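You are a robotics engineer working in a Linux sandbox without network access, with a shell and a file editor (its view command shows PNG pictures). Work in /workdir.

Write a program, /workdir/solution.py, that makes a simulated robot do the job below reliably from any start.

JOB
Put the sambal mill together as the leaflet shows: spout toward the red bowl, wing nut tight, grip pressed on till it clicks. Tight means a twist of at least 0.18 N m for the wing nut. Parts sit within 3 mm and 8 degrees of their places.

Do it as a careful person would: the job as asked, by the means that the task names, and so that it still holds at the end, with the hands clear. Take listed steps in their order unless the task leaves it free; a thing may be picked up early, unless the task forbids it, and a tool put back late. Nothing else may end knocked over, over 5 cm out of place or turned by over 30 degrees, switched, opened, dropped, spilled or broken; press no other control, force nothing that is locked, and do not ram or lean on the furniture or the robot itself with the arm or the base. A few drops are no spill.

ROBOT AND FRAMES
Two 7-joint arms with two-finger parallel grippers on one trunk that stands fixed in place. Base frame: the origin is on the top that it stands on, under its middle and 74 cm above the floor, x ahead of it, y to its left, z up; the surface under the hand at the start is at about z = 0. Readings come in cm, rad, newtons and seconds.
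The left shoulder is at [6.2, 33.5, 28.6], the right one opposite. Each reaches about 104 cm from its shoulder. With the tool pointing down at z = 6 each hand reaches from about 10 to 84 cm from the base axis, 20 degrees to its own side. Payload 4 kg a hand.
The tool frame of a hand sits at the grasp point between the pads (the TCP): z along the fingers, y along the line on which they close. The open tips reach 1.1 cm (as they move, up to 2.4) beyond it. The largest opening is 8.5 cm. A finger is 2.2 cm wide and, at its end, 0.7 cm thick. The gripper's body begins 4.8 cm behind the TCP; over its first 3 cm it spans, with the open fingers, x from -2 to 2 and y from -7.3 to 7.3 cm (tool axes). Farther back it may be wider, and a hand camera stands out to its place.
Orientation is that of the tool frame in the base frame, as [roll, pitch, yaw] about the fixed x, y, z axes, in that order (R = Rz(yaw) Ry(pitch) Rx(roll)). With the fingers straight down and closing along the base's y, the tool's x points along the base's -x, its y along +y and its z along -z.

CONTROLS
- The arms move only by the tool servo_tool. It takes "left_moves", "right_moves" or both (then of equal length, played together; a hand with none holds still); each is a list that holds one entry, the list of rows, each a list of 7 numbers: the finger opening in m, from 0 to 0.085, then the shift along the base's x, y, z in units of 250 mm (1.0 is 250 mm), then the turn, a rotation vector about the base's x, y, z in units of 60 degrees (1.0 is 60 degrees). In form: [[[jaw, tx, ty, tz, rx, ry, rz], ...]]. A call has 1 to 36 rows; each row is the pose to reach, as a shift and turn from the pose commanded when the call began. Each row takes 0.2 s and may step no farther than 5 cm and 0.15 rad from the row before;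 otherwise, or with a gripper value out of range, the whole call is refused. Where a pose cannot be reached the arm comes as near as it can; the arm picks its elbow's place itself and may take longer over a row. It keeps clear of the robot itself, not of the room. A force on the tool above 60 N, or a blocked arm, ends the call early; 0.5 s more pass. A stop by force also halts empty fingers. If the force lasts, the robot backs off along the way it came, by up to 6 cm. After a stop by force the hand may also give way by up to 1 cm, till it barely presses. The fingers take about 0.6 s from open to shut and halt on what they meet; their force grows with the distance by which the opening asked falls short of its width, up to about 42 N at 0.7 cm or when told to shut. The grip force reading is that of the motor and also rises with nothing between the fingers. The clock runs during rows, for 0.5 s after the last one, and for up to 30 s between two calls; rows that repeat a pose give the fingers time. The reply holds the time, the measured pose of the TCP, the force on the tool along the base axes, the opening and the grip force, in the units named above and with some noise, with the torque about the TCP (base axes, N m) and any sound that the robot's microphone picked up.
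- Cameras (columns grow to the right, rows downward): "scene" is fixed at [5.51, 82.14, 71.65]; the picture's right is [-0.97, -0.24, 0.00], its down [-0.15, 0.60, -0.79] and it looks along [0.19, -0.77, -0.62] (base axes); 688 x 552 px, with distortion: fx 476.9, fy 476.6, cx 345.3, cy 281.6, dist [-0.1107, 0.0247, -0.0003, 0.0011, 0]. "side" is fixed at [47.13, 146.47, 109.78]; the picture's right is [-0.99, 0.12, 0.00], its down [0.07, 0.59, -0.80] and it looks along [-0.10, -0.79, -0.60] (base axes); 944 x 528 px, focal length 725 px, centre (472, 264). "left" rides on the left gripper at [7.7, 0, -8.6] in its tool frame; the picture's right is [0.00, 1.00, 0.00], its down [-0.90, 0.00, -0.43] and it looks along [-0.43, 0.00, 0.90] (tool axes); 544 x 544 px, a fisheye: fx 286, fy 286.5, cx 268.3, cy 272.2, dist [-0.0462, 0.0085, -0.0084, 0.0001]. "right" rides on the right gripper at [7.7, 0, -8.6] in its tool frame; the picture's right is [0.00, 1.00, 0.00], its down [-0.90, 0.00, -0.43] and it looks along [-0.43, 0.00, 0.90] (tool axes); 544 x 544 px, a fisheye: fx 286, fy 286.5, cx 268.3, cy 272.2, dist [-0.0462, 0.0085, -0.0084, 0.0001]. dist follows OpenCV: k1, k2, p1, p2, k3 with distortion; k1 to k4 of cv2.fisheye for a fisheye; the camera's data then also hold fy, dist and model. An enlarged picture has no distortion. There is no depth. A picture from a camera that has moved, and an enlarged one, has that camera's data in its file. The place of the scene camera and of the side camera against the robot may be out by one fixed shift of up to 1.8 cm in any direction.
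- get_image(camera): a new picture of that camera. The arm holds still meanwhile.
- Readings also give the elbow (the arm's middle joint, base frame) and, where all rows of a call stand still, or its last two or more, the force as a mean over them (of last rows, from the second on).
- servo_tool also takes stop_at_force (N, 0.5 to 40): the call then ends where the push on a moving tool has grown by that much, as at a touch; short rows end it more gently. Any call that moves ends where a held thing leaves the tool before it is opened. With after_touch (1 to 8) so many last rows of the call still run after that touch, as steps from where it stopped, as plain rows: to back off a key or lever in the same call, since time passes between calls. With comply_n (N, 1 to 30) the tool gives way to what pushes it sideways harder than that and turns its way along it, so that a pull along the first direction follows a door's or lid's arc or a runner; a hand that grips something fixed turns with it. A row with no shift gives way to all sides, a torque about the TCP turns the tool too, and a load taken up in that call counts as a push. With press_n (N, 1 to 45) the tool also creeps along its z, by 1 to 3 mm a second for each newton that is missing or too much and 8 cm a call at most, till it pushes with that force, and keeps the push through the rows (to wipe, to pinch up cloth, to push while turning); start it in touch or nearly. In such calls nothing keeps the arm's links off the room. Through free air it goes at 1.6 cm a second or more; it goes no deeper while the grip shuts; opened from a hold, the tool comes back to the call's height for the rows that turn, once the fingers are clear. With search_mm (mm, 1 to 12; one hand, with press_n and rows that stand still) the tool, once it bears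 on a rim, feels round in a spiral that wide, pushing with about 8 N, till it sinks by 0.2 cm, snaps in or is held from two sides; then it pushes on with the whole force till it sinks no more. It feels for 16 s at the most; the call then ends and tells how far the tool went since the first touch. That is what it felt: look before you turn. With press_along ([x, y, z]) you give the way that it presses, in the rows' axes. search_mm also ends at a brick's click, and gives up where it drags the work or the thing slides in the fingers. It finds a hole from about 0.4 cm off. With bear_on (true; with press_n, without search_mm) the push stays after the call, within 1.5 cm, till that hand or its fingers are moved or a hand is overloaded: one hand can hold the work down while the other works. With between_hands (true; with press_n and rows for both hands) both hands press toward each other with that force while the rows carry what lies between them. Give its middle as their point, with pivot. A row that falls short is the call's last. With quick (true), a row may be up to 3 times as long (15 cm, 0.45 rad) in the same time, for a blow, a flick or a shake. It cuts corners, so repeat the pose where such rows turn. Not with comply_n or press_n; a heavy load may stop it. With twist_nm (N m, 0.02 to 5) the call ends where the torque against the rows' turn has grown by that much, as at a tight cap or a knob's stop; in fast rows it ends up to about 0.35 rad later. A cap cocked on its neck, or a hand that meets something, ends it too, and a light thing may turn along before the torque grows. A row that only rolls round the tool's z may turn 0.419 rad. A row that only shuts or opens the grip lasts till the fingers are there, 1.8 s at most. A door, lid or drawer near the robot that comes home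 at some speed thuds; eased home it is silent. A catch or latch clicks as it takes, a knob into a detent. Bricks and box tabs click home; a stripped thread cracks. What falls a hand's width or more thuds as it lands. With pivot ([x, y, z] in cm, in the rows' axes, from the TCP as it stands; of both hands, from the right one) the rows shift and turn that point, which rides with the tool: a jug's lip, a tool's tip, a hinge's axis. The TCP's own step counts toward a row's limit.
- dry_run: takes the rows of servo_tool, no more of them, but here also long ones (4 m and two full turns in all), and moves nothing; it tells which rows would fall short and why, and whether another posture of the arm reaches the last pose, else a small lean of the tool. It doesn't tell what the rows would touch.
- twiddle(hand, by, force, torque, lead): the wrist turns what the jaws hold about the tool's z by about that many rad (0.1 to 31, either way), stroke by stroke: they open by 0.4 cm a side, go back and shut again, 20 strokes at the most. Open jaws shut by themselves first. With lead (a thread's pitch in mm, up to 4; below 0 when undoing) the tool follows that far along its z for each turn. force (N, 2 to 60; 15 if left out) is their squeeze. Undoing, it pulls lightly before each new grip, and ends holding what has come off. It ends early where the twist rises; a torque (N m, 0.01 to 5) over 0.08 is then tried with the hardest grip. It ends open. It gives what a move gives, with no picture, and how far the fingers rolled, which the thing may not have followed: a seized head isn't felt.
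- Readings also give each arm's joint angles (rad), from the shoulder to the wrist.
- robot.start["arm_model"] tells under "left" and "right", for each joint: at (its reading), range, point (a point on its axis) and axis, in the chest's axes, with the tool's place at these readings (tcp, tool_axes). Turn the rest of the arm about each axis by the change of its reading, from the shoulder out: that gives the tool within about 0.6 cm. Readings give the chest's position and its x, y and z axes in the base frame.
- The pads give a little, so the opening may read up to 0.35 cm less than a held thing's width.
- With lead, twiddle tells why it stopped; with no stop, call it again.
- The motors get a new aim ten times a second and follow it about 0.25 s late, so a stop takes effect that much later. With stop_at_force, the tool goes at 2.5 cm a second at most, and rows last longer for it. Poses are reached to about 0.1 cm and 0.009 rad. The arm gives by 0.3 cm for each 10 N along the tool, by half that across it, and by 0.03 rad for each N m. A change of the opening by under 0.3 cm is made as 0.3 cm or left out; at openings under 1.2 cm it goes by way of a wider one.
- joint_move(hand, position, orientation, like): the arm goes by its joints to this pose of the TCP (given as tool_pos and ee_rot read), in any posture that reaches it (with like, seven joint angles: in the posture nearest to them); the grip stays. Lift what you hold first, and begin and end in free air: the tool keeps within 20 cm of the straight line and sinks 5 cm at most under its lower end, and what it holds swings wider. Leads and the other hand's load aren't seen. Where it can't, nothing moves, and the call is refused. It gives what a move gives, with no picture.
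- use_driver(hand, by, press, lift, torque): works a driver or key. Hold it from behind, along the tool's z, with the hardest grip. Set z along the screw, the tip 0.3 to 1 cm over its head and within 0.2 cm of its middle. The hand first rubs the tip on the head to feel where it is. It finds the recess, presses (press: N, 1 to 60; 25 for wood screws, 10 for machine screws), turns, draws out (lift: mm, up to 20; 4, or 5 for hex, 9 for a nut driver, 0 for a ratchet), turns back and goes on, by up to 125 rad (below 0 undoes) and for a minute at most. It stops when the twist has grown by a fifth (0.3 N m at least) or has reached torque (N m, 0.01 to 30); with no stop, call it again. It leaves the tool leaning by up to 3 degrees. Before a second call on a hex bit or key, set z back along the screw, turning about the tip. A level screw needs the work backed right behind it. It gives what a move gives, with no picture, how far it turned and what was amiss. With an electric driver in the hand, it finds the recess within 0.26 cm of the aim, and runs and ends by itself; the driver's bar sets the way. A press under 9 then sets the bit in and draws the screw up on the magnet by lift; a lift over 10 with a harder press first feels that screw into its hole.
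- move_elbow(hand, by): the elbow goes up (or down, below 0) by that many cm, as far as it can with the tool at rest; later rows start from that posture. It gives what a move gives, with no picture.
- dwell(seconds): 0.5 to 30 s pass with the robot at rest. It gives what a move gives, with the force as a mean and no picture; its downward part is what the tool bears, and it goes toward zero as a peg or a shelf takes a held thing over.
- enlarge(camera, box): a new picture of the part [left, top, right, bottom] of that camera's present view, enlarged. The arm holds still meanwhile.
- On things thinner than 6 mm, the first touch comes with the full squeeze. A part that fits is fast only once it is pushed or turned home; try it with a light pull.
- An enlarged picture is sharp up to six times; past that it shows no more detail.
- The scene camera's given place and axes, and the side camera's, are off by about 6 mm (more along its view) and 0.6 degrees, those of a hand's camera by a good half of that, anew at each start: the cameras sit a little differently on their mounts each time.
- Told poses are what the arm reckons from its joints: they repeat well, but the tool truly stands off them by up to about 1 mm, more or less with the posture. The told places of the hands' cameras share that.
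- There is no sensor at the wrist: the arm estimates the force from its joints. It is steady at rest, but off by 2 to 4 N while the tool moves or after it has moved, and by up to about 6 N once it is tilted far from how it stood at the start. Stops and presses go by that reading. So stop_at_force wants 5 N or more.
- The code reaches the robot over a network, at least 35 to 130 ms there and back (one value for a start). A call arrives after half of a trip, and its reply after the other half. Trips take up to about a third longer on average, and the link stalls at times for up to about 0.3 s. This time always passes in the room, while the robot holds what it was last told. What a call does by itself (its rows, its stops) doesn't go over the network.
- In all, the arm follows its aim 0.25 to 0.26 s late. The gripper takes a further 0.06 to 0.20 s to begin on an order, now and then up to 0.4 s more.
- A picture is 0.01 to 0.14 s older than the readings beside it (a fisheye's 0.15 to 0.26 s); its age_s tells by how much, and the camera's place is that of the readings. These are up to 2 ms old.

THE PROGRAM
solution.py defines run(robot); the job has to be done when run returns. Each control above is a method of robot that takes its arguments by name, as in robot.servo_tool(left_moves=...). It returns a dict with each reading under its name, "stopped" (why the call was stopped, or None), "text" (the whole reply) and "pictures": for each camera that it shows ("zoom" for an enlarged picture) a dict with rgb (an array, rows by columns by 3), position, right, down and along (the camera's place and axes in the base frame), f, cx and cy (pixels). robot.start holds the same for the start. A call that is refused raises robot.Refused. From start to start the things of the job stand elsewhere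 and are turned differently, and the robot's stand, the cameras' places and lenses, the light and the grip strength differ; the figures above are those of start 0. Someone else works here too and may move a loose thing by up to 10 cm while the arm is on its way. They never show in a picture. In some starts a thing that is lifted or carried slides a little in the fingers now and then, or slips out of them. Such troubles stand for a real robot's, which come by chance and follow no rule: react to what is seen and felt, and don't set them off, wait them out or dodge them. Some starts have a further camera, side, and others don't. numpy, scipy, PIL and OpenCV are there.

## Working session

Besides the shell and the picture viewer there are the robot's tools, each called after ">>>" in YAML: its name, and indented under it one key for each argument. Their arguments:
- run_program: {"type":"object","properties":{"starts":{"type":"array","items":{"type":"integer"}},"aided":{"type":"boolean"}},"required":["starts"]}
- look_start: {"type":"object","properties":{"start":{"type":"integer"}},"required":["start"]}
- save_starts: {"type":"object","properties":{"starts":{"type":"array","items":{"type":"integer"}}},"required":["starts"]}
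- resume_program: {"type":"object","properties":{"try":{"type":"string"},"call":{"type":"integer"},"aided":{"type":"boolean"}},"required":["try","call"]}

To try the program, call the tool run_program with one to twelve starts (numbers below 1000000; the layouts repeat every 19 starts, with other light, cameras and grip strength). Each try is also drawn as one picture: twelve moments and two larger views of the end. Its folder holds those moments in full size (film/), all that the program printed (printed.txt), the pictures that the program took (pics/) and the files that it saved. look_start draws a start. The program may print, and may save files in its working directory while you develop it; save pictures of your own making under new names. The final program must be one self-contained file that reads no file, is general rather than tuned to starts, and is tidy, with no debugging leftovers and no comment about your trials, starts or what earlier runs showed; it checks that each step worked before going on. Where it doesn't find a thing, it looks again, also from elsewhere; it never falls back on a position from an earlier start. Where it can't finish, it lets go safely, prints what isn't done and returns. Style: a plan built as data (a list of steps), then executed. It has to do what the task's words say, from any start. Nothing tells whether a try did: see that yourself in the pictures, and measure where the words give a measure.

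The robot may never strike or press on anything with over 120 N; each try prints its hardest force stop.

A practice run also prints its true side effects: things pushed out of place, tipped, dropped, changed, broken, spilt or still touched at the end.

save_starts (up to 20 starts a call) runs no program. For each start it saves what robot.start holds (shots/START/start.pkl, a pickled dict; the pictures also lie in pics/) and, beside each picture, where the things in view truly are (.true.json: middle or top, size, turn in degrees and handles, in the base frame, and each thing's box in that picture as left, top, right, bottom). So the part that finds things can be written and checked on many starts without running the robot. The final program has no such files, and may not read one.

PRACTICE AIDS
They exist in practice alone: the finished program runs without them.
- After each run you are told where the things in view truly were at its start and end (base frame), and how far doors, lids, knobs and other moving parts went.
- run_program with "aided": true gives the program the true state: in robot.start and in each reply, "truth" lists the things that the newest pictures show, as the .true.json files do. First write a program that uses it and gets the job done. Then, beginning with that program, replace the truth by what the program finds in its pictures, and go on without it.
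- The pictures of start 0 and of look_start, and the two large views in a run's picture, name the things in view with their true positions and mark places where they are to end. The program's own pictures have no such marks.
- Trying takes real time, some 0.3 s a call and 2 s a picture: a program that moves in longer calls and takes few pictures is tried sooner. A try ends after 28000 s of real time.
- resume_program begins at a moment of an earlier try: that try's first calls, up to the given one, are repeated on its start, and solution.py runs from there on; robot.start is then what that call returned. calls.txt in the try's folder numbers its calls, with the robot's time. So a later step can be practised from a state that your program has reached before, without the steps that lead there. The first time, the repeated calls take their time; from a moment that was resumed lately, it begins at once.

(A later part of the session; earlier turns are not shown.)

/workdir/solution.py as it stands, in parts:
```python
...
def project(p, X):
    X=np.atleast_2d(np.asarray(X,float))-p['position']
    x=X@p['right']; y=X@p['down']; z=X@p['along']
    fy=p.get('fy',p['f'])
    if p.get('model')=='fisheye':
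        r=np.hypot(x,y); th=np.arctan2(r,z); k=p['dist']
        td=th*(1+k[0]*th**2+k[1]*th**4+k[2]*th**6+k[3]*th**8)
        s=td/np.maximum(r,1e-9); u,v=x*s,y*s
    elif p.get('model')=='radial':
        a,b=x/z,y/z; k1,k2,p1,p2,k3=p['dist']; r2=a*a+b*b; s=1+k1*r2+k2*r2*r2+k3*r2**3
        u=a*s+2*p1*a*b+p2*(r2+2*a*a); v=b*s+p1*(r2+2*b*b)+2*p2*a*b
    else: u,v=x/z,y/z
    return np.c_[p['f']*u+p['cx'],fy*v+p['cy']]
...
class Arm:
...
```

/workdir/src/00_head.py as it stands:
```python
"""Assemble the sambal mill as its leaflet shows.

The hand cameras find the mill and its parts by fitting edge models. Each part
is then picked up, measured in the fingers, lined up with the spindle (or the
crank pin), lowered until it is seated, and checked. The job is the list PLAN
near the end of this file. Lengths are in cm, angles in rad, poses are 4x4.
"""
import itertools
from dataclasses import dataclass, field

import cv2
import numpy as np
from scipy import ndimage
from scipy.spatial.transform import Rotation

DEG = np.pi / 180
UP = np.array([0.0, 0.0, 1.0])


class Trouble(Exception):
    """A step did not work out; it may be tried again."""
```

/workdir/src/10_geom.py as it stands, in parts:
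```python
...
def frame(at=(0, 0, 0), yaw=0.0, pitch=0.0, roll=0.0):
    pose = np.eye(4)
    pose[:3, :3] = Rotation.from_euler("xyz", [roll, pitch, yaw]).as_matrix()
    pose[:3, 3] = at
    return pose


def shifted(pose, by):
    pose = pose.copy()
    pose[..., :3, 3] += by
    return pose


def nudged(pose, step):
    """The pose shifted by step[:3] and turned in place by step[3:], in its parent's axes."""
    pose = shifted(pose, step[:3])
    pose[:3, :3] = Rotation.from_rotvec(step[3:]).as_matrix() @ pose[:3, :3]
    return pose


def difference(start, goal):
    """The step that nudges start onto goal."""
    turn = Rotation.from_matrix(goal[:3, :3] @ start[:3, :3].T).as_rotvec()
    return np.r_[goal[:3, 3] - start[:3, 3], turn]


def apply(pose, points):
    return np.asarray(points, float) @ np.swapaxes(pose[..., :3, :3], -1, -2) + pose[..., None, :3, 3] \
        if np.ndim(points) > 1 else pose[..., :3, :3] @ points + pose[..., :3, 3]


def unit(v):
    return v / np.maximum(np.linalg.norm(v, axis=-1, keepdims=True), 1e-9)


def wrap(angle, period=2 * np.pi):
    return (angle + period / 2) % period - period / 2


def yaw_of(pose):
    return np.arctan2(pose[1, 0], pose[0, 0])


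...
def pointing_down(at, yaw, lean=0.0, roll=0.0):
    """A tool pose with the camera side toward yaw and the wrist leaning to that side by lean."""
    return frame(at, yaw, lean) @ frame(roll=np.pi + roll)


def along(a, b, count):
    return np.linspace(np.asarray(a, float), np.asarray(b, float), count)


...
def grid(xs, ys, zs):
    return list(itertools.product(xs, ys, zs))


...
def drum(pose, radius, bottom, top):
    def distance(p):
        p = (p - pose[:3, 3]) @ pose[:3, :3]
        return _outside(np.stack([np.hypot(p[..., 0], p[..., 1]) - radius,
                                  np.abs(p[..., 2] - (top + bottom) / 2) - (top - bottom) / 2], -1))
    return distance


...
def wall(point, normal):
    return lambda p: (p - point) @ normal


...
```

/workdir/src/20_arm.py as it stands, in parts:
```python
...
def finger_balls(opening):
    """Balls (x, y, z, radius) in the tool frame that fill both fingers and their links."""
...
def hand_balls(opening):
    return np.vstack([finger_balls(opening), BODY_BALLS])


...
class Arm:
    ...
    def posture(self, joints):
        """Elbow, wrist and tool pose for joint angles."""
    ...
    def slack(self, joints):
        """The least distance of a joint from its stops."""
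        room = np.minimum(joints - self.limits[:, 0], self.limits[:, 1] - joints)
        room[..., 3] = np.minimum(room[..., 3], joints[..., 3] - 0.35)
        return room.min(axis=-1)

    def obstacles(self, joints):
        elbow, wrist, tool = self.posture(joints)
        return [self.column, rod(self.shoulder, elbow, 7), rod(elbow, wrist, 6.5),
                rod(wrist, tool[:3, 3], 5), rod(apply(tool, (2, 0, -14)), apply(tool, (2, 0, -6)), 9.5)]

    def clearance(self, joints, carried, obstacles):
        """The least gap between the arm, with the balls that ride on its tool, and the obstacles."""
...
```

```bash
cd /workdir; cat > src/30_shapes.py <<'EOF'
# ---------------------------------------------------------------- edge models

class Solid:
    """A closed (radius, height) outline swept round z: smoothly, or as a polygon with flats at +-x."""
    CELL = 0.02

    def __init__(self, outline, sides=0, at=None, stretch=1.0, soft=()):
        self.outline, self.sides, self.soft = np.array(outline, float), sides, soft
        self.place = (frame() if at is None else at) @ np.diag([1, stretch, 1, 1.0])
        self.home = np.linalg.inv(self.place)
        self.corner = self.outline.min(axis=0) * (0, 1) - (0, 3 * self.CELL)
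        cells = np.round((self.outline - self.corner) / self.CELL).astype(np.int32)
        filled = cv2.fillPoly(np.zeros(cells.max(axis=0)[::-1] + 4, np.uint8), [cells], 1)
        self.filled = cv2.erode(filled, np.ones((5, 5), np.uint8)).astype(bool)

    def holds(self, points):
        p = points @ self.home[:3, :3].T + self.home[:3, 3]
        radius = np.hypot(p[..., 0], p[..., 1])
        if self.sides:
            radius = radius * np.cos(wrap(np.arctan2(p[..., 1], p[..., 0]), 2 * np.pi / self.sides))
        row = np.clip((p[..., 2] - self.corner[1]) / self.CELL + 0.5, 0, len(self.filled) - 1)
        column = np.clip(radius / self.CELL + 0.5, 0, self.filled.shape[1] - 1)
        return self.filled[row.astype(int), column.astype(int)]

    def edges(self, eye, step):
        """Polylines of the creases, and of the outline as seen from the eye."""
        lines = []
        for k, ((r0, z0), (r1, z1)) in enumerate(zip(self.outline, np.roll(self.outline, -1, axis=0))):
            if r0 > 0 and k not in self.soft:
                lines += loop(r0, z0, self.sides, step)
            if min(r0, r1) <= 0 or z0 == z1:
                continue
            if self.sides:
                angles, grow = (np.arange(self.sides) + 0.5) * 2 * np.pi / self.sides, 1 / np.cos(np.pi / self.sides)
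            else:
                x, y, z = apply(self.home, eye)
                lean = (r0 + (r1 - r0) / (z1 - z0) * (z - z0)) / max(np.hypot(x, y), 1e-6)
                angles, grow = (np.arctan2(y, x) + np.arccos(lean) * np.array([-1, 1]) if abs(lean) < 1 else ()), 1
            lines += [stroke((r0 * grow * np.cos(a), r0 * grow * np.sin(a), z0),
                             (r1 * grow * np.cos(a), r1 * grow * np.sin(a), z1), step) for a in angles]
        return [apply(self.place, line) for line in lines]


def stroke(a, b, step):
    return along(a, b, 2 + int(np.linalg.norm(np.subtract(b, a)) / step))


def loop(radius, z, sides, step):
    if sides:
        angles = (np.arange(sides + 1) + 0.5) * 2 * np.pi / sides
        radius = radius / np.cos(np.pi / sides)
    else:
        angles = np.linspace(0, 2 * np.pi, max(33, int(2 * np.pi * radius / step)))
        radius = radius / np.cos(angles[1] / 2)
    points = np.c_[radius * np.cos(angles), radius * np.sin(angles), np.full(len(angles), z)]
    return [stroke(a, b, step) for a, b in zip(points, points[1:])] if sides else [points]


def tube(inner, outer, bottom, top, **options):
    return Solid([(inner, bottom), (outer, bottom), (outer, top), (inner, top)], **options)


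def block(low, high):
    (x0, y0, z0), (x1, y1, z1) = low, high
    return tube(0, (x1 - x0) / 2, z0, z1, sides=4, at=frame(((x0 + x1) / 2, (y0 + y1) / 2, 0)),
                stretch=(y1 - y0) / (x1 - x0))


@dataclass
class Shape:
    solids: list
    lines: list = field(default_factory=list)     # further edges, as lists of corners
    gap: object = None                            # tells where the solids have no edges

    def edge_points(self, eye, step):
        """Points on the edges and the edges' directions there."""
        lines = [line for solid in self.solids for line in solid.edges(eye, step)]
        starts, ends = np.vstack([line[:-1] for line in lines]), np.vstack([line[1:] for line in lines])
        if self.gap:
            keep = ~self.gap((starts + ends) / 2)
            starts, ends = starts[keep], ends[keep]
        for corners in self.lines:
            for a, b in zip(corners, corners[1:]):
                line = stroke(a, b, step)
                starts, ends = np.vstack([starts, line[:-1]]), np.vstack([ends, line[1:]])
        return (starts + ends) / 2, unit(ends - starts)

    def hides(self, points, eye):
        steps = np.r_[np.arange(0.04, 0.6, 0.06), np.arange(0.6, 6, 0.13), np.arange(6, 22, 0.3)]
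        path = points[:, None] + unit(eye - points)[:, None] * steps[:, None]
        return np.any([solid.holds(path).any(axis=1) for solid in self.solids], axis=0)


def hexagon(across_flats, z, turn=0.0):
    angles = turn + (np.arange(7) + 0.5) * np.pi / 3
    radius = across_flats / np.sqrt(3)
    return np.c_[radius * np.cos(angles), radius * np.sin(angles), np.full(7, z)]


EOF
cat > src/50_views.py <<'EOF'
# ---------------------------------------------------------------- pictures

MOUNT = np.array([[0, -0.9026, -0.4305, 7.76], [1, 0, 0, 0], [0, -0.4305, 0.9026, -8.6], [0, 0, 0, 1]])


class Lens:
    """A hand camera; fix is the correction to its told place, in its own axes."""

    def __init__(self, picture):
        self.data = {key: value for key, value in picture.items() if key != "rgb"}
        self.size = picture["rgb"].shape[1::-1]
        self.fix = np.eye(4)


def to_pixels(data, points):
    """Project points given in a camera's own axes."""
    x, y, z = np.moveaxis(points, -1, 0)
    if data.get("model") == "fisheye":
        off = np.maximum(np.hypot(x, y), 1e-9)
        angle = np.minimum(np.arctan2(off, z), 1.3)
        scale = angle * np.polyval(np.r_[data["dist"][::-1], 1], angle ** 2) / off
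    else:
        scale = 1 / np.maximum(z, 1e-3)
    return np.stack([data["f"] * x * scale + data["cx"] - 0.5,
                     data.get("fy", data["f"]) * y * scale + data["cy"] - 0.5], -1)


class View:
    """One picture from a hand camera, with the balls that may stand in its way."""

    def __init__(self, picture, lens, opening, others=()):
        self.data, self.lens = picture, lens
        self.rgb = picture["rgb"].astype(np.float32)
        self.told = frame(picture["position"])
        self.told[:3, :3] = Rotation.from_matrix(
            np.array([picture["right"], picture["down"], picture["along"]]).T).as_matrix()
        self.tool = self.told @ np.linalg.inv(MOUNT)
        own = np.vstack([finger_balls(opening), BODY_BALLS[:13]])
        self.blockers = np.vstack([np.c_[apply(self.tool, own[:, :3]), own[:, 3] + 0.06], *others])
        self._slopes = {}

    @property
    def pose(self):
        return self.told @ self.lens.fix

    @property
    def eye(self):
        return self.pose[:3, 3]

    def project(self, points, fix=None):
        pose = self.pose if fix is None else self.told @ fix
        return to_pixels(self.data, (points - pose[:3, 3]) @ pose[:3, :3])

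    def pixel_size(self, point):
        """The length that one pixel covers at a point."""
        across = unit(np.cross(point - self.eye, self.pose[:3, 1]))
        return 0.1 / np.linalg.norm(self.project(point + 0.1 * across) - self.project(point))

    def frames(self, pixels, border=3):
        inside = np.all((pixels > border) & (pixels < np.array(self.rgb.shape[1::-1]) - 1 - border), axis=-1)
        if self.data.get("model") == "fisheye":
            inside &= np.hypot(pixels[..., 0] - self.data["cx"], pixels[..., 1] - self.data["cy"]) < self.data["f"]
        return inside

    def shows(self, points):
        """Which points are in the picture and not behind the robot."""
        rays = points - self.eye
        reach = np.linalg.norm(rays, axis=1)
        centres = self.blockers[:, :3] - self.eye
        depth = np.clip(unit(rays) @ centres.T, 0, reach[:, None] - 0.15)
        miss = np.sum(centres ** 2, axis=1) - 2 * depth * (unit(rays) @ centres.T) + depth ** 2
        return self.frames(self.project(points)) & ~np.any(miss < self.blockers[:, 3] ** 2, axis=1)

    def slopes(self, blur):
        """Colour gradients along columns and rows, scaled to read as the height of a step."""
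        blur = round(max(blur, 1.0) * 2) / 2
        if blur not in self._slopes:
            smooth = cv2.GaussianBlur(self.rgb, (0, 0), blur) * (2.5 * np.hypot(blur, 1) / 8)
            self._slopes[blur] = cv2.Sobel(smooth, cv2.CV_32F, 1, 0), cv2.Sobel(smooth, cv2.CV_32F, 0, 1)
        return self._slopes[blur]


def sample(image, pixels):
    flat = pixels.reshape(-1, 2).astype(np.float32)
    pad = -len(flat) % 1024
    flat = np.vstack([flat, np.zeros((pad, 2), np.float32)]).reshape(-1, 1024, 2)
    values = cv2.remap(image, flat, None, cv2.INTER_LINEAR, borderMode=cv2.BORDER_REPLICATE)
    values = values.reshape((-1,) + image.shape[2:])
    return values[:len(values) - pad].reshape(pixels.shape[:-1] + image.shape[2:])


# ---------------------------------------------------------------- fitting models to pictures

def visible_edges(shape, pose, view, step, screens=()):
    """The model's edge points that the view should show, and their normals in the picture."""
    eye = apply(np.linalg.inv(pose), view.eye)
    points, directions = shape.edge_points(eye, step)
    keep = view.shows(apply(pose, points))
    points, directions = points[keep], directions[keep]
    keep = ~shape.hides(points, eye)
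    for other, place in screens:
        home = np.linalg.inv(place)
        keep &= ~other.hides(apply(home @ pose, points), apply(home, view.eye))
    points, directions = points[keep], directions[keep]
    tangents = view.project(apply(pose, points + 0.01 * directions)) - view.project(apply(pose, points))
    return points, unit(tangents)[:, ::-1] * (1, -1)


def edge_strength(view, pixels, normals, blur):
    """How clearly an edge runs through each pixel across the given normal, from 0 to 1."""
    across, down = (sample(image, pixels) for image in view.slopes(blur))
    facing = np.sum((across * normals[..., :1] + down * normals[..., 1:]) ** 2, axis=-1)
    askew = np.sum((across * normals[..., 1:] - down * normals[..., :1]) ** 2, axis=-1)
    return facing / (facing + 6 * askew + 14.0 ** 2)


def search(shape, pose, views, reach, turns=(0.0,), steps=8, screens=(), plane=None):
    """Slide and turn the model over a grid; give the best pose and its mean edge strength."""
    ticks = np.linspace(-reach, reach, 2 * steps + 1)
    slides = np.array(grid(ticks, ticks, [0])) @ (np.eye(3) if plane is None else plane)
    best = (0.0, pose)
    for turn in turns:
        turned = nudged(pose, np.r_[0, 0, 0, 0, 0, turn])
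        total, count = np.zeros(len(slides)), 0
        for view in views:
            points, normals = visible_edges(shape, turned, view, 0.4, screens)
            if len(points):
                pixels = view.project(apply(turned, points) + slides[:, None])
                blur = 0.4 * reach / steps / view.pixel_size(pose[:3, 3])
                total += (edge_strength(view, pixels, normals, min(blur, 8)) * view.frames(pixels)).sum(axis=1)
                count += len(points)
        score = total.max() / max(count, 20)
        if score > best[0]:
            best = (score, shifted(turned, slides[total.argmax()]))
    return best[1], best[0]


def edges_near(view, pixels, normals, reach):
    """For each point up to three edges along its normal: their offsets and weights."""
    offsets = np.arange(-reach - 1, reach + 2)
    tangents = normals[:, ::-1] * (1, -1)
    spots = (pixels[:, None, None] + normals[:, None, None] * offsets[:, None, None]
             + tangents[:, None, None] * np.array([-3, -1.5, 0, 1.5, 3])[:, None])
    across, down = (sample(image, spots).mean(axis=2) for image in view.slopes(1))
    height = np.linalg.norm(across * normals[:, None, :1] + down * normals[:, None, 1:], axis=-1)
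    askew = np.linalg.norm(across * normals[:, None, 1:] - down * normals[:, None, :1], axis=-1)
    before, here, after = height[:, :-2], height[:, 1:-1], height[:, 2:]
    peak = (here >= before) & (here > after) & (here > 5) & (here > 2 * askew[:, 1:-1])
    place = offsets[1:-1] + 0.5 * (before - after) / np.minimum(before - 2 * here + after, -1e-6)
    order = np.argsort(-here * peak, axis=1)[:, :3]
    weight = peak * here ** 2 / (here ** 2 + 14.0 ** 2)
    return np.take_along_axis(place * peak, order, 1), np.take_along_axis(weight, order, 1)


FLAT = (5, 5, 0, 0, 0, 0.5)
LENS_DOUBT = np.array([0.3, 0.3, 0.3, 0.006, 0.006, 0.006])


@dataclass
class Fit:
    pose: np.ndarray
    support: float        # the share of the model's visible edges that the pictures bear out
    spread: np.ndarray    # the doubt left in each of the six degrees of freedom


def refine(shape, pose, views, doubt=FLAT, slack=0.25, screens=(), lens=None):
    """Fit the pose to the edges in the views, and the lens's place too if one is given.

    doubt is how far the pose may be off in x, y, z and the three turns (0 holds it fixed).
    """
    doubts = np.r_[doubt, LENS_DOUBT * (lens is not None)]
    free = np.flatnonzero(doubts)
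    state = np.zeros(12)
    first_fix = np.eye(4) if lens is None else lens.fix

    def placed(state):
        return nudged(pose, state[:6]), None if lens is None else nudged(first_fix, state[6:])

    for width in slack * np.array([1, 0.4, 0.15, 0]):
        current, fix = placed(state)
        if lens is not None:
            lens.fix = fix
        rows = []
        for view in views:
            size = view.pixel_size(current[:3, 3])
            points, normals = visible_edges(shape, current, view, max(0.08, 7 * size), screens)
            if len(points) < 5:
                continue
            pixels = view.project(apply(current, points))
            spread = max(width / size / 2, 1.0)
            offsets, weights = edges_near(view, pixels, normals, int(2 * spread) + 2)
            slopes = []
            for k in free:
                moved, moved_fix = placed(state + 1e-4 * np.eye(12)[k])
                slopes.append(np.sum((view.project(apply(moved, points), moved_fix) - pixels) * normals, 1) / 1e-4)
            rows.append((np.array(slopes).T, offsets, weights, np.full((len(points), 1), spread)))
        if not rows:
            return Fit(pose, 0.0, np.array(doubt))
        slopes, offsets, weights, spread = (np.vstack(column) for column in zip(*rows))
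        step = np.zeros(len(free))
        for shrink in (1, 1, 0.8, 0.8, 0.6, 0.6):
            misses = offsets - (slopes @ step)[:, None]
            noise = np.maximum(spread * shrink, 0.9)
            belief = weights * np.exp(-0.5 * (misses / noise) ** 2)
            belief = belief / (belief.sum(axis=1, keepdims=True) + 0.15) / noise ** 2
            normal = slopes.T @ (slopes * belief.sum(axis=1, keepdims=True)) + np.diag(doubts[free] ** -2)
            step = np.linalg.solve(normal, slopes.T @ (belief * offsets).sum(axis=1) - state[free] / doubts[free] ** 2)
        state[free] += step
    current, fix = placed(state)
    if lens is not None:
        lens.fix = fix
    left = np.zeros(12)
    left[free] = np.sqrt(np.diag(np.linalg.inv(normal)))
    return Fit(current, float(np.mean(np.any((np.abs(misses) < 1.8) & (weights > 0.15), axis=1))), left[:6])


EOF
cat > src/60_hand.py <<'EOF'
# ---------------------------------------------------------------- moving a hand

class Hand:
    """One arm with its gripper and camera."""

    def __init__(self, robot, side, readings):
        self.robot, self.side, self.readings = robot, side, readings
        self.arm = Arm(robot.start, side)
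        self.lens = Lens(robot.start["pictures"][side])
        self.jaw = OPEN
        self.stopped = None

    def read(self, name):
        return np.array(self.readings[f"{self.side}_{name}"], float)

    @property
    def pose(self):
        roll, pitch, yaw = self.read("ee_rot")
        return frame(self.read("tool_pos"), yaw, pitch, roll)

    @property
    def joints(self):
        return self.read("joint angles")

    @property
    def width(self):
        return float(self.read("width"))

    def call(self, control, **arguments):
        reply = getattr(self.robot, control)(**arguments)
        self.readings.update(reply)
        self.stopped = reply["stopped"]
        return reply

    def play(self, steps, **options):
        """Run rows, each a shift (cm) and a turn (rad) from where the call begins."""
        rows = [[self.jaw / 100, *map(float, np.r_[step[:3] / 25, step[3:] / (60 * DEG)])] for step in steps]
        return self.call("servo_tool", **{f"{self.side}_moves": [rows]}, **options)

    def shift(self, step, pace=3.0, **options):
        """Go straight by a shift and turn, at pace cm a row; tell whether the whole way was gone."""
        step = np.r_[step, np.zeros(6 - len(step))]
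        count = int(np.ceil(max(np.linalg.norm(step[:3]) / pace, np.linalg.norm(step[3:]) / 0.12, 1)))
        for done in range(0, count, 36):
            self.play(np.arange(1, min(36, count - done) + 1)[:, None] * step / count, **options)
            if self.stopped:
                return False
        return True

    def go(self, goal, pace=3.0, **options):
        return self.shift(difference(self.pose, goal), pace, **options)

    def settle(self, goal):
        """Go to a pose and take out what the servo leaves over."""
        for _ in range(4):
            if not self.go(goal, 2.0):
                return False
            left = difference(self.pose, goal)
            if np.linalg.norm(left[:3]) < 0.04 and np.linalg.norm(left[3:]) < 0.004:
                break
        return np.linalg.norm(left[:3]) < 0.3

    def set_jaw(self, opening):
        self.jaw = float(np.clip(opening, 0, OPEN))
        self.play(np.zeros((2, 6)))

    def swing(self, joints, tool=None):
        """Go by the joints to a posture, or to a tool pose in the posture nearest to it."""
        tool = self.arm.posture(joints)[2] if tool is None else tool
        self.call("joint_move", hand=self.side, position=[float(v) for v in tool[:3, 3]],
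                  orientation=[float(v) for v in Rotation.from_matrix(tool[:3, :3]).as_euler("xyz")],
                  like=[float(v) for v in joints])

    def picture(self, points=None):
        """The camera's whole view, or an enlarged one round the given points."""
        if points is None:
            return self.robot.get_image(camera=self.side)["pictures"][self.side]
        camera = self.pose @ MOUNT @ self.lens.fix
        pixels = to_pixels(self.lens.data, (points - camera[:3, 3]) @ camera[:3, :3])
        size = np.array(self.lens.size)
        half = np.clip(np.ptp(pixels, axis=0).max() / 2 + 4, size.min() / 12, size.min() / 2)
        middle = np.clip((pixels.min(axis=0) + pixels.max(axis=0)) / 2, half, size - half)
        window = [int(v) for v in np.r_[middle - half, middle + half]]
        return self.robot.enlarge(camera=self.side, box=window)["pictures"]["zoom"]


EOF
cat > src/70_routes.py <<'EOF'
# ---------------------------------------------------------------- routes through free air

def leg_clearance(arm, start, goal, carried, obstacles):
    count = 3 + int(np.abs((goal - start) * (1, 1, 1, 1, 0.6, 0.6, 0.3)).max() / 0.03)
    return arm.clearance(along(start, goal, count), carried, obstacles).min()


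def find_route(arm, start, goal, carried, obstacles):
    """Postures to pass through, the goal last, with straight joint moves between them."""
    ends = arm.clearance(np.array([start, goal]), carried, obstacles)
    stops = [start, goal]
    for joints in (start, goal):
        tool = arm.posture(joints)[2]
        outward = unit((tool[:3, 3] - arm.shoulder) * (1, 1, 0))
        stops += [arm.joints(shifted(tool, out * outward + rise * UP))
                  for rise in (0, 7, 15, 25, 35) for out in (0, 9)]
    for share in (0.25, 0.5, 0.75):
        between = start + share * (goal - start)
        for lift, bend in ((0.1, 1.3), (0.1, 1.7), (0.4, 1.0), (0.4, 1.5), (-0.2, 1.6), (0.0, 0.9)):
            stops.append(np.array([between[0], lift, 0, bend, 0, min(np.pi - lift - bend, 1.9), between[6]]))
    stops = np.array(stops)
    room = arm.clearance(stops, carried, obstacles)
    usable = (room > 1.5) & (arm.slack(stops) > 0.03)
    usable[:2] = True
    stops, room = stops[usable], np.r_[ends, room[usable][2:]]
    cost = 0.3 + np.linalg.norm((stops[:, None] - stops) * (1, 1.5, 1, 1, 0.5, 0.5, 0.25), axis=-1)
    checked = set()
    while True:
        lengths, previous = csgraph.dijkstra(cost, indices=0, return_predecessors=True)
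        if not np.isfinite(lengths[1]):
            return None
        path = [1]
        while path[0] != 0:
            path.insert(0, previous[path[0]])
        for a, b in zip(path, path[1:]):
            if (a, b) not in checked:
                checked.add((a, b))
                if leg_clearance(arm, stops[a], stops[b], carried, obstacles) < min(2.5, min(room[a], room[b]) - 0.3):
                    cost[a, b] = np.inf
                    break
        else:
            return list(stops[path[1:]])


EOF
sed -i 's/^from scipy import ndimage/from scipy import ndimage\nfrom scipy.sparse import csgraph/' src/00_head.py
cat > dev/common.py <<'EOF'
import pickle, time
np.set_printoptions(precision=2,suppress=True,linewidth=170)
def true_pose(t):
    y=t['yaw']*DEG; c=np.array([*t['centre'][:2],t['foot_top_z'][0]]); d=np.array([np.cos(y),np.sin(y),0])
    if t['name']=='spouted pan': return frame(c+1.73*d,y+np.pi)
    if t['name']=='crank': return frame(c-4.8*d,y)
    return frame(c,y)
EOF
cat > dev/p4.py <<'EOF'
def run(robot):
    rd=dict(robot.start); H={s:Hand(robot,s,rd) for s in('left','right')}
    T={t['name']:t for t in robot.start['truth']}
    mill=frame((29,3,0))
    room=TRUNK+[wall(np.zeros(3),UP),wall(np.array([74.,0,0]),np.array([-1.,0,0])),wall(np.array([0,-77.,0]),np.array([0,1.,0])),drum(mill,1,0,21.5),drum(mill,8,0,7)]
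    for n,t in T.items():
        s=np.array(t['size']); room.append(box(frame(t['centre'],t['yaw']*DEG),-s/2,s/2))
    for y in(53,-47): room.append(box(frame((45,y,0)),(-11,-8,0),(11,8,8)))
    data=[]
    def goto(h,Q):
        o=H['left' if h.side=='right' else 'right']; obs=room+o.arm.obstacles(o.joints)
        r=find_route(h.arm,h.joints,Q,hand_balls(OPEN),obs)
        if r is None: print('no route'); return False
        for q in r:
            t=rd['clock']
            try: h.swing(q)
            except robot.Refused as e: print('REFUSED',e,q); return False
            print('  swing',round(rd['clock']-t,1),np.abs(h.joints-q).max().round(3),h.stopped)
        return True
    def look(h,name,X,rad,dist,az,el,extra=()):
        o=H['left' if h.side=='right' else 'right']; obs=room+o.arm.obstacles(o.joints)
        c=[]
        for da in (0,.3,-.3,.6,-.6,1,-1):
          for dd in (0,4,8):
            for off in (0,.25,-.25):
              t=pointing_down((0,0,0),az+da,(64.5-el)*DEG+off)
              d=np.array([np.cos(az+da)*np.cos(el*DEG),np.sin(az+da)*np.cos(el*DEG),np.sin(el*DEG)])
              c.append(shifted(t,np.array(X)+(dist+dd)*d-(t@MOUNT)[:3,3]))
        Q=h.arm.joints(np.array(c)); ok=(h.arm.slack(Q)>0.05)&(h.arm.clearance(Q,hand_balls(OPEN),obs)>2.5)
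        if not ok.any(): print(name,'no view',az,el); return
        if not goto(h,Q[ok.argmax()]): return
        h.call('dwell',seconds=0.5)
        for XX,rr in [(X,rad),*extra]:
            p=h.picture(np.array(XX)+rr*np.r_[np.eye(3),-np.eye(3)]*1.1)
            data.append(dict(name=name,side=h.side,pic=p,tool=h.pose,width=h.width,joints=h.joints))
        print(name,az,el,h.pose[:3,3])
    for s,y in (('left',1),('right',-1)):
        h=H[s]; goto(h,h.arm.joints(pointing_down((30,y*45,40),0)))
    for s,y in (('left',1),('right',-1)):
        h=H[s]
        for az,el in ((0,80),(y*np.pi/2,65),(-y*np.pi/2,65),(y*2.0,35),(y*0.8,40)):
            look(h,'mill',(29,3,4),8,32,az,el,[((29,3,19.5),2),((29,3,7),3.5)] if el<50 else [])
        for n in (('spouted pan','lower burr','wing nut','crank grip') if y>0 else ('upper burr','hopper','crank','nylon washer','brass spacer')):
            t=T[n]
            for az,el in ((0,80),(1.5,50),(-1.5,50),(0.3*y,30)):
                look(h,n,t['centre'],max(t['size'])/2+.3,22,az,el)
        goto(h,h.arm.joints(pointing_down((30,y*45,40),0)))
    pickle.dump(dict(data=data,truth=T,lens={s:robot.start['pictures'][s] for s in H}),open('set.pkl','wb'))
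EOF
cat src/{00,10,20,30,50,60,70}_*.py dev/common.py dev/p4.py > solution.py
```

```text
(no output)
```

>>> run_program:
  starts: [0]
  aided: true

```text
start 0: the program ran to its end; ended at 340 s after 175 calls; force stops 0; side effects: none; picture: runs/006_start0/film.png
truly, at the start (base frame, cm): spouted pan middle [28.0, 28.4, 1.2], turned -167.0 degrees; lower burr middle [42.3, 17.4, 1.5], turned 106.0 degrees; brass spacer middle [18.4, -2.9, 1.9], turned -57.0 degrees; upper burr middle [34.2, -18.8, 4.7], turned 162.0 degrees; hopper middle [21.0, -29.3, 2.9], turned -156.0 degrees; crank middle [41.8, -24.9, 1.5], turned 89.0 degrees; nylon washer middle [21.5, -7.6, 2.1], turned -57.0 degrees; wing nut middle [17.8, 45.2, 1.0], turned -128.0 degrees; crank grip middle [16.9, 13.8, 2.9], turned 19.0 degrees; sambal bowl middle [29.0, 14.5, 2.1], turned 180.0 degrees; leaflet middle [59.7, 3.7, 13.3], turned -97.0 degrees
truly, at the end (base frame, cm): spouted pan middle [28.0, 28.4, 1.2], turned -167.0 degrees; lower burr middle [42.3, 17.4, 1.5], turned 106.0 degrees; brass spacer middle [18.4, -2.9, 1.9], turned -57.0 degrees; upper burr middle [34.2, -18.8, 4.7], turned 162.0 degrees; hopper middle [21.0, -29.3, 2.9], turned -156.0 degrees; crank middle [41.8, -24.9, 1.5], turned 89.0 degrees; nylon washer middle [21.5, -7.6, 2.1], turned -57.0 degrees; wing nut middle [17.8, 45.2, 1.0], turned -128.0 degrees; crank grip middle [16.9, 13.8, 2.9], turned 19.0 degrees; sealed chilli tub middle [45.0, -47.0, 4.0], turned -90.0 degrees; sealed shallot tub middle [45.0, 53.0, 4.0], turned -90.0 degrees
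rr 0.3 30 [46.21 31.6  13.79]
  swing 5.5 0.043 None
wing nut 0 80 [15.47 45.2  21.82]
  swing 4.3 0.054 None
wing nut 1.5 50 [18.11 49.67 11.43]
  swing 3.7 0.039 None
wing nut -1.5 50 [19.76 42.65 14.05]
  swing 2.3 0.019 None
wing nut 0.3 30 [25.3  47.49  9.27]
  swing 5.2 0.181 None
crank grip 0 80 [13.15 13.84 15.78]
  swing 3.2 0.009 None
crank grip 1.5 50 [20.41 22.76 19.51]
  swing 4.9 0.016 None
  swing 1.5 0.023 None
crank grip -1.5 50 [17.23  9.28 13.37]
  swing 2.8 0.005 None
  swing 1.9 0.019 None
crank grip 0.3 30 [24.36 16.07 11.2 ]
  swing 3.1 0.031 None
  swing 5.9 0.056 None
mill 0 80 [29.39  3.02 25.12]
  swing 4.2 0.03 None
mill -1.5707963267948966 65 [28.99 -2.84 24.31]
  swing 9.4 0.051 None
mill 1.5707963267948966 65 [29.04  8.82 24.36]
  swing 7.3 0.103 None
  swing 2.1 0.152 None
mill -2.0 35 [ 27.01 -12.1   18.66]
  swing 2.4 0.021 None
mill -0.8 40 [35.3  -9.4  19.97]
  swing 3.6 0.022 None
upper burr 0 80 [ 32.84 -18.85  16.04]
  swing 5.4 0.051 None
upper burr 1.5 50 [ 34.51 -14.37  15.2 ]
  swing 6.3 0.03 None
upper burr -1.5 50 [ 34.52 -23.33  15.15]
  swing 3.2 0.007 None
upper burr -0.3 30 [ 43.5  -25.12  15.01]
hopper no view 0 80
  swing 2.5 0.025 None
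  swing 2.8 0.004 None
hopper 1.5 50 [ 21.33 -24.8   13.4 ]
  swing 4.5 0.356 None
hopper -1.5 50 [ 21.47 -36.29  16.42]
  swing 2.6 0.009 None
hopper -0.3 30 [ 28.41 -31.62  11.19]
  swing 1.5 0.007 None
  swing 3.7 0.021 None
crank 0 80 [ 40.41 -24.95  12.79]
  swing 2.7 0.032 None
  swing 5.5 0.026 None
  swing 1.4 0.017 None
crank 1.5 50 [ 38.28 -18.83  15.05]
  swing 1.9 0.044 None
  swing 1.5 0.056 None
  swing 8.1 0.023 None
  swing 1.4 0.004 None
crank -1.5 50 [ 42.14 -29.34  11.96]
  swing 3.2 0.004 None
crank -0.3 30 [ 50.22 -27.49   7.11]
  swing 4.0 0.009 None
  swing 2.6 0.045 None
  swing 3.0 0.019 None
nylon washer 0 80 [20.12 -7.64 13.39]
  swing 1.8 0.054 None
  swing 6.1 0.023 None
nylon washer 1.5 50 [19.58  0.51 21.27]
  swing 1.6 0.031 None
  swing 8.6 0.038 None
nylon washer -1.5 50 [ 21.95 -13.93  10.36]
  swing 5.8 0.017 None
nylon washer -0.3 30 [ 28.77 -12.56   7.71]
  swing 1.5 0.019 None
  swing 3.9 0.03 None
brass spacer 0 80 [17.06 -2.89 13.19]
  swing 1.9 0.008 None
  swing 5.9 0.054 None
brass spacer 1.5 50 [19.07  6.73 18.5 ]
  swing 2.5 0.059 None
  swing 5.4 0.038 None
brass spacer -1.5 50 [18.69 -7.35 12.42]
  swing 3.9 0.066 None
  swing 2.8 0.021 None
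brass spacer -0.3 30 [29.16 -6.25 12.26]
  swing 2.0 0.019 None
  swing 4.1 0.07 None
```

```bash
cd /workdir; d=$(ls -d runs/* | tail -1); echo $d; grep -v "swing" $d/printed.txt | head -70; grep swing $d/printed.txt | awk '{print $2,$3,$4}' | tr '\n' ';'
```

```text
runs/006_start0
mill 0 80 [29.37  3.   25.11]
mill 1.5707963267948966 65 [28.98  8.84 24.33]
mill -1.5707963267948966 65 [29.02 -2.84 24.34]
mill 2.0 35 [26.87 19.29 16.08]
mill 0.8 40 [38.69 13.   19.99]
spouted pan 0 80 [24.9  28.42 18.01]
spouted pan 1.5 50 [28.32 32.86 11.66]
spouted pan -1.5 50 [28.29 23.99 11.66]
spouted pan 0.3 30 [35.42 30.76  9.48]
lower burr 0 80 [40.95 17.39 12.8 ]
lower burr 1.5 50 [43.1  28.84 15.87]
lower burr -1.5 50 [40.71 10.56 15.  ]
lower burr 0.3 30 [46.21 31.6  13.79]
wing nut 0 80 [15.47 45.2  21.82]
wing nut 1.5 50 [18.11 49.67 11.43]
wing nut -1.5 50 [19.76 42.65 14.05]
wing nut 0.3 30 [25.3  47.49  9.27]
crank grip 0 80 [13.15 13.84 15.78]
crank grip 1.5 50 [20.41 22.76 19.51]
crank grip -1.5 50 [17.23  9.28 13.37]
crank grip 0.3 30 [24.36 16.07 11.2 ]
mill 0 80 [29.39  3.02 25.12]
mill -1.5707963267948966 65 [28.99 -2.84 24.31]
mill 1.5707963267948966 65 [29.04  8.82 24.36]
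mill -2.0 35 [ 27.01 -12.1   18.66]
mill -0.8 40 [35.3  -9.4  19.97]
upper burr 0 80 [ 32.84 -18.85  16.04]
upper burr 1.5 50 [ 34.51 -14.37  15.2 ]
upper burr -1.5 50 [ 34.52 -23.33  15.15]
upper burr -0.3 30 [ 43.5  -25.12  15.01]
hopper no view 0 80
hopper 1.5 50 [ 21.33 -24.8   13.4 ]
hopper -1.5 50 [ 21.47 -36.29  16.42]
hopper -0.3 30 [ 28.41 -31.62  11.19]
crank 0 80 [ 40.41 -24.95  12.79]
crank 1.5 50 [ 38.28 -18.83  15.05]
crank -1.5 50 [ 42.14 -29.34  11.96]
crank -0.3 30 [ 50.22 -27.49   7.11]
nylon washer 0 80 [20.12 -7.64 13.39]
nylon washer 1.5 50 [19.58  0.51 21.27]
nylon washer -1.5 50 [ 21.95 -13.93  10.36]
nylon washer -0.3 30 [ 28.77 -12.56   7.71]
brass spacer 0 80 [17.06 -2.89 13.19]
brass spacer 1.5 50 [19.07  6.73 18.5 ]
brass spacer -1.5 50 [18.69 -7.35 12.42]
brass spacer -0.3 30 [29.16 -6.25 12.26]
6.8 0.049 None;6.8 0.052 None;5.8 0.058 None;4.1 0.059 None;9.3 0.038 None;7.9 0.082 None;1.6 0.103 None;3.2 0.021 None;2.7 0.063 None;2.5 0.056 None;5.0 0.026 None;3.1 0.004 None;2.2 0.004 None;3.6 0.058 None;1.5 0.007 None;2.5 0.07 None;3.5 0.051 None;1.4 0.051 None;1.8 0.061 None;2.5 0.101 None;6.1 0.035 None;2.5 0.006 None;4.7 0.014 None;1.8 0.01 None;5.5 0.043 None;4.3 0.054 None;3.7 0.039 None;2.3 0.019 None;5.2 0.181 None;3.2 0.009 None;4.9 0.016 None;1.5 0.023 None;2.8 0.005 None;1.9 0.019 None;3.1 0.031 None;5.9 0.056 None;4.2 0.03 None;9.4 0.051 None;7.3 0.103 None;2.1 0.152 None;2.4 0.021 None;3.6 0.022 None;5.4 0.051 None;6.3 0.03 None;3.2 0.007 None;2.5 0.025 None;2.8 0.004 None;4.5 0.356 None;2.6 0.009 None;1.5 0.007 None;3.7 0.021 None;2.7 0.032 None;5.5 0.026 None;1.4 0.017 None;1.9 0.044 None;1.5 0.056 None;8.1 0.023 None;1.4 0.004 None;3.2 0.004 None;4.0 0.009 None;2.6 0.045 None;3.0 0.019 None;1.8 0.054 None;6.1 0.023 None;1.6 0.031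 None;8.6 0.038 None;5.8 0.017 None;1.5 0.019 None;3.9 0.03 None;1.9 0.008 None;5.9 0.054 None;2.5 0.059 None;5.4 0.038 None;3.9 0.066 None;2.8 0.021 None;2.0 0.019 None;4.1 0.07 None;
```

```bash
cd /workdir; cat > dev/dims.py <<'EOF'
import sys,json,os
for f in ('00_head','10_geom','20_arm','30_shapes','50_views'): exec(open(f'/workdir/src/{f}.py').read())
exec(open('/workdir/dev/common.py').read())
from PIL import Image
D=pickle.load(open('/workdir/runs/006_start0/set.pkl','rb'))
L={s:Lens(p) for s,p in D['lens'].items()}
V={}
for d in D['data']: V.setdefault(d['name'],[]).append((d['side'],View(d['pic'],L[d['side']],d['width'])))
def mill(p):
    g=lambda k:p[k]
    s=[block((-g('px'),-g('py'),0),(g('px'),g('py'),g('pz'))),
       tube(0,g('fr'),g('fz0'),g('fz1')), Solid([(0,g('pz')),(g('cr0'),g('pz')),(g('cr1'),g('fz0')),(0,g('fz0'))]),
       Solid([(0,g('fz1')),(g('hx'),g('fz1')),(g('hx'),g('hz0')),(g('hx1'),g('hz1')),(0,g('hz1'))],6,frame(yaw=np.pi/2)),
       Solid([(0,g('hz1')),(g('sr'),g('hz1')),(g('sr'),g('sz0')),(g('sr1'),g('sz1')),(0,g('sz1'))],soft=(2,))]
    s+=[tube(0,g('br'),g('pz'),g('bz'),sides=6,at=frame((x*g('bx'),y*g('by'),0),np.pi/2)) for x in(-1,1) for y in(-1,1)]
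    return Shape(s)
def pan(p):
    g=lambda k:p[k]
    ls=[hexagon(g('af'),g('fl')),hexagon(g('af'),0)]
    x0=np.sqrt(g('ro')**2-g('w')**2)
    for y in(-1,1):
        ls.append([(x0,y*g('w'),g('h0')),(g('x1'),y*g('w'),g('h1')),(g('x1'),y*g('w'),g('b1')),(x0,y*g('w'),0)])
        ls.append([(x0,y*g('wi'),g('h0')),(g('x1'),y*g('wi'),g('h1'))])
    ls.append([(g('x1'),-g('w'),g('f1')),(g('x1'),g('w'),g('f1'))])
    return Shape([Solid([(1.2,0),(g('ro'),0),(g('ro'),g('h')),(g('ri'),g('h')),(g('ri'),g('fl')),(1.2,g('fl'))],soft=(0,5)),],ls,lambda q:(q[:,0]>3)&(np.abs(q[:,1])<1.6))
def lb(p):
    g=lambda k:p[k]
    return Shape([Solid([(g('ri'),0),(g('ro'),0),(g('ro'),g('h')),(g('rr'),g('h')),(g('rr'),g('hr')),(g('ri'),g('hr'))])])
def ub(p):
    g=lambda k:p[k]
    return Shape([Solid([(g('ri'),0),(g('ro'),0),(g('ro'),g('h0')),(g('r1'),g('h0')),(g('r1'),g('h1')),(g('r2'),g('h1')),(g('r2'),g('h2')),(g('ri'),g('h2'))],soft=(7,)),
                  Solid([(0,g('h2')),(g('hx'),g('h2')),(g('hx'),g('h3')),(g('hx1'),g('h')),(0,g('h'))],6,frame(yaw=g('ph')))],[loop(g('ri'),g('h'),0,1)[0]])
def hop(p):
    g=lambda k:p[k]
    return Shape([Solid([(g('ni'),0),(g('no'),0),(g('no'),g('nh')),(g('ro'),g('h1')),(g('ro'),g('h')),(g('ri'),g('h')),(g('ri'),g('h2')),(g('ni'),g('nh2'))])])
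def crank(p):
    g=lambda k:p[k]; e=frame((g('L'),0,0))
    return Shape([Solid([(1.0,0),(g('r0'),0),(g('r0'),g('h0')),(1.0,g('h0'))],soft=(0,3)),tube(0,g('r1'),0,g('h1'),at=e),Solid([(0,g('h1')),(g('pr'),g('h1')),(g('pr'),g('ph0')),(g('pr1'),g('ph')),(0,g('ph'))],at=e,soft=(2,)),
       block((1.0,-g('w'),g('a0')),(g('L')-0.5,g('w'),g('a1')))],[hexagon(g('af'),g('h0'),g('t'))])
def ring(p): return Shape([tube(p['ri'],p['ro'],0,p['h'])])
def nut(p):
    g=lambda k:p[k]
    ls=[[(x*a,y*g('w'),b) for a,b in ((g('r'),g('z0')),(g('x1'),g('z1')),(g('x2'),g('z2')),(g('x3'),g('z3')),(g('x4'),g('h')))] for x in(-1,1) for y in(-1,1)]
    return Shape([tube(g('ri'),g('r'),0,g('h'))],ls)
def grip(p):
    g=lambda k:p[k]
    return Shape([Solid([(0,0),(g('r0'),0),(g('r1'),g('z1')),(g('r2'),g('z2')),(g('r3'),g('z3')),(g('r4'),g('h')),(0,g('h'))],soft=(2,3,4,5))])
F={'mill':mill,'spouted pan':pan,'lower burr':lb,'upper burr':ub,'hopper':hop,'crank':crank,'nylon washer':ring,'brass spacer':ring,'wing nut':nut,'crank grip':grip}
P={'mill':dict(px=6,py=6.5,pz=.9,fr=3.4,fz0=5.1,fz1=5.7,cr0=3.2,cr1=1.8,hx=.95,hz0=8.1,hx1=.75,hz1=8.4,sr=.4,sz0=20.8,sr1=.28,sz1=21,br=.5,bz=1.2,bx=4.8,by=5.3),
'spouted pan':dict(af=2.0,fl=.3,ro=5.5,ri=5.25,h=2.4,w=1.55,wi=1.4,h0=2.2,x1=9,h1=1.2,b1=0.02,f1=.3),
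'lower burr':dict(ri=.47,ro=2.85,h=3,rr=1.2,hr=2.6),
'upper burr':dict(ri=.47,ro=2.85,h0=1.6,r1=2.2,h1=2.2,r2=1.25,h2=8.2,hx=.85,h3=9.2,hx1=.72,h=9.4,ph=0),
'hopper':dict(ni=2.3,no=2.6,nh=2,ro=4.8,h1=5.4,h=5.8,ri=4.5,h2=5.4,nh2=2),
'crank':dict(L=10,r0=1.5,h0=1.4,r1=1.1,h1=1.2,pr=.4,ph0=2.85,pr1=.28,ph=3,w=.75,a0=.1,a1=1.0,af=1.8,t=0),
'nylon washer':dict(ri=.47,ro=1.5,h=.9),'brass spacer':dict(ri=.47,ro=1.14,h=.6),
'wing nut':dict(ri=.43,r=.92,h=1.5,w=.18,z0=.3,x1=2,z1=1.1,x2=2,z2=2.0,x3=1.4,z3=2.05,x4=.8),
'crank grip':dict(r0=1.1,r1=1.12,z1=1.6,r2=1.5,z2=4.3,r3=1.3,z3=5.5,r4=.9,h=5.8)}
POSE={n:true_pose(t) for n,t in D['truth'].items()}; POSE['mill']=frame((29,3,0))
if os.path.exists('/workdir/dev/dims.pkl'):
    S=pickle.load(open('/workdir/dev/dims.pkl','rb')); P.update(S['P']); POSE.update(S['POSE'])
    for s in L: L[s].fix=S['fix'][s]
def save(): pickle.dump(dict(P=P,POSE=POSE,fix={s:L[s].fix for s in L}),open('/workdir/dev/dims.pkl','wb'))
def overlay(v,shape,pose,sz=480,gain=0.65):
    im=np.clip((v.rgb/255.)**gain*255,0,255).astype(np.uint8).copy()
    pts,_=visible_edges(shape,pose,v,max(0.05,7*v.pixel_size(pose[:3,3])))
    for u in v.project(apply(pose,pts)): cv2.circle(im,(int(u[0]*16),int(u[1]*16)),16,(255,255,0),-1,cv2.LINE_AA,4)
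    return cv2.resize(im,(sz,sz),interpolation=cv2.INTER_AREA)
def sheet(ims,cols,f):
    while len(ims)%cols: ims.append(ims[0]*0)
    Image.fromarray(np.vstack([np.hstack(ims[i:i+cols]) for i in range(0,len(ims),cols)])).save(f)
EOF
cat > dev/d1.py <<'EOF'
exec(open('/workdir/dev/dims.py').read())
sh=mill(P['mill']); ims=[]
for s in L:
    vs=[v for k,v in V['mill'] if k==s]
    t=time.time()
    f=refine(sh,POSE['mill'],[vs[i] for i in (0,1,2,3,6)],doubt=(1,1,0,0,0,.05),slack=0.6,lens=L[s])
    f=refine(sh,f.pose,[vs[i] for i in (0,1,2,3,6)],doubt=(1,1,0,0,0,.05),slack=0.2,lens=L[s])
    print(s,f.support,f.pose[:3,3],yaw_of(f.pose),difference(np.eye(4),L[s].fix)*(1,1,1,57,57,57),time.time()-t)
    if s=='left': ims+=[overlay(vs[i],sh,f.pose,544) for i in (0,1,3,4,5,8)]
save()
sheet(ims,3,'pics/a.png')
EOF
python3 dev/d1.py
```

```text
Traceback (most recent call last):
  File "/workdir/dev/d1.py", line 6, in <module>
    f=refine(sh,POSE['mill'],[vs[i] for i in (0,1,2,3,6)],doubt=(1,1,0,0,0,.05),slack=0.6,lens=L[s])
  File "<string>", line 191, in refine
  File "<string>", line 144, in edges_near
  File "<string>", line 79, in slopes
cv2.error: OpenCV(4.12.0) /io/opencv/modules/imgproc/src/filter.simd.hpp:3096: error: (-213:The function/feature is not implemented) Unsupported combination of buffer format (=22), and destination format (=21) in function 'getLinearColumnFilter'
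```

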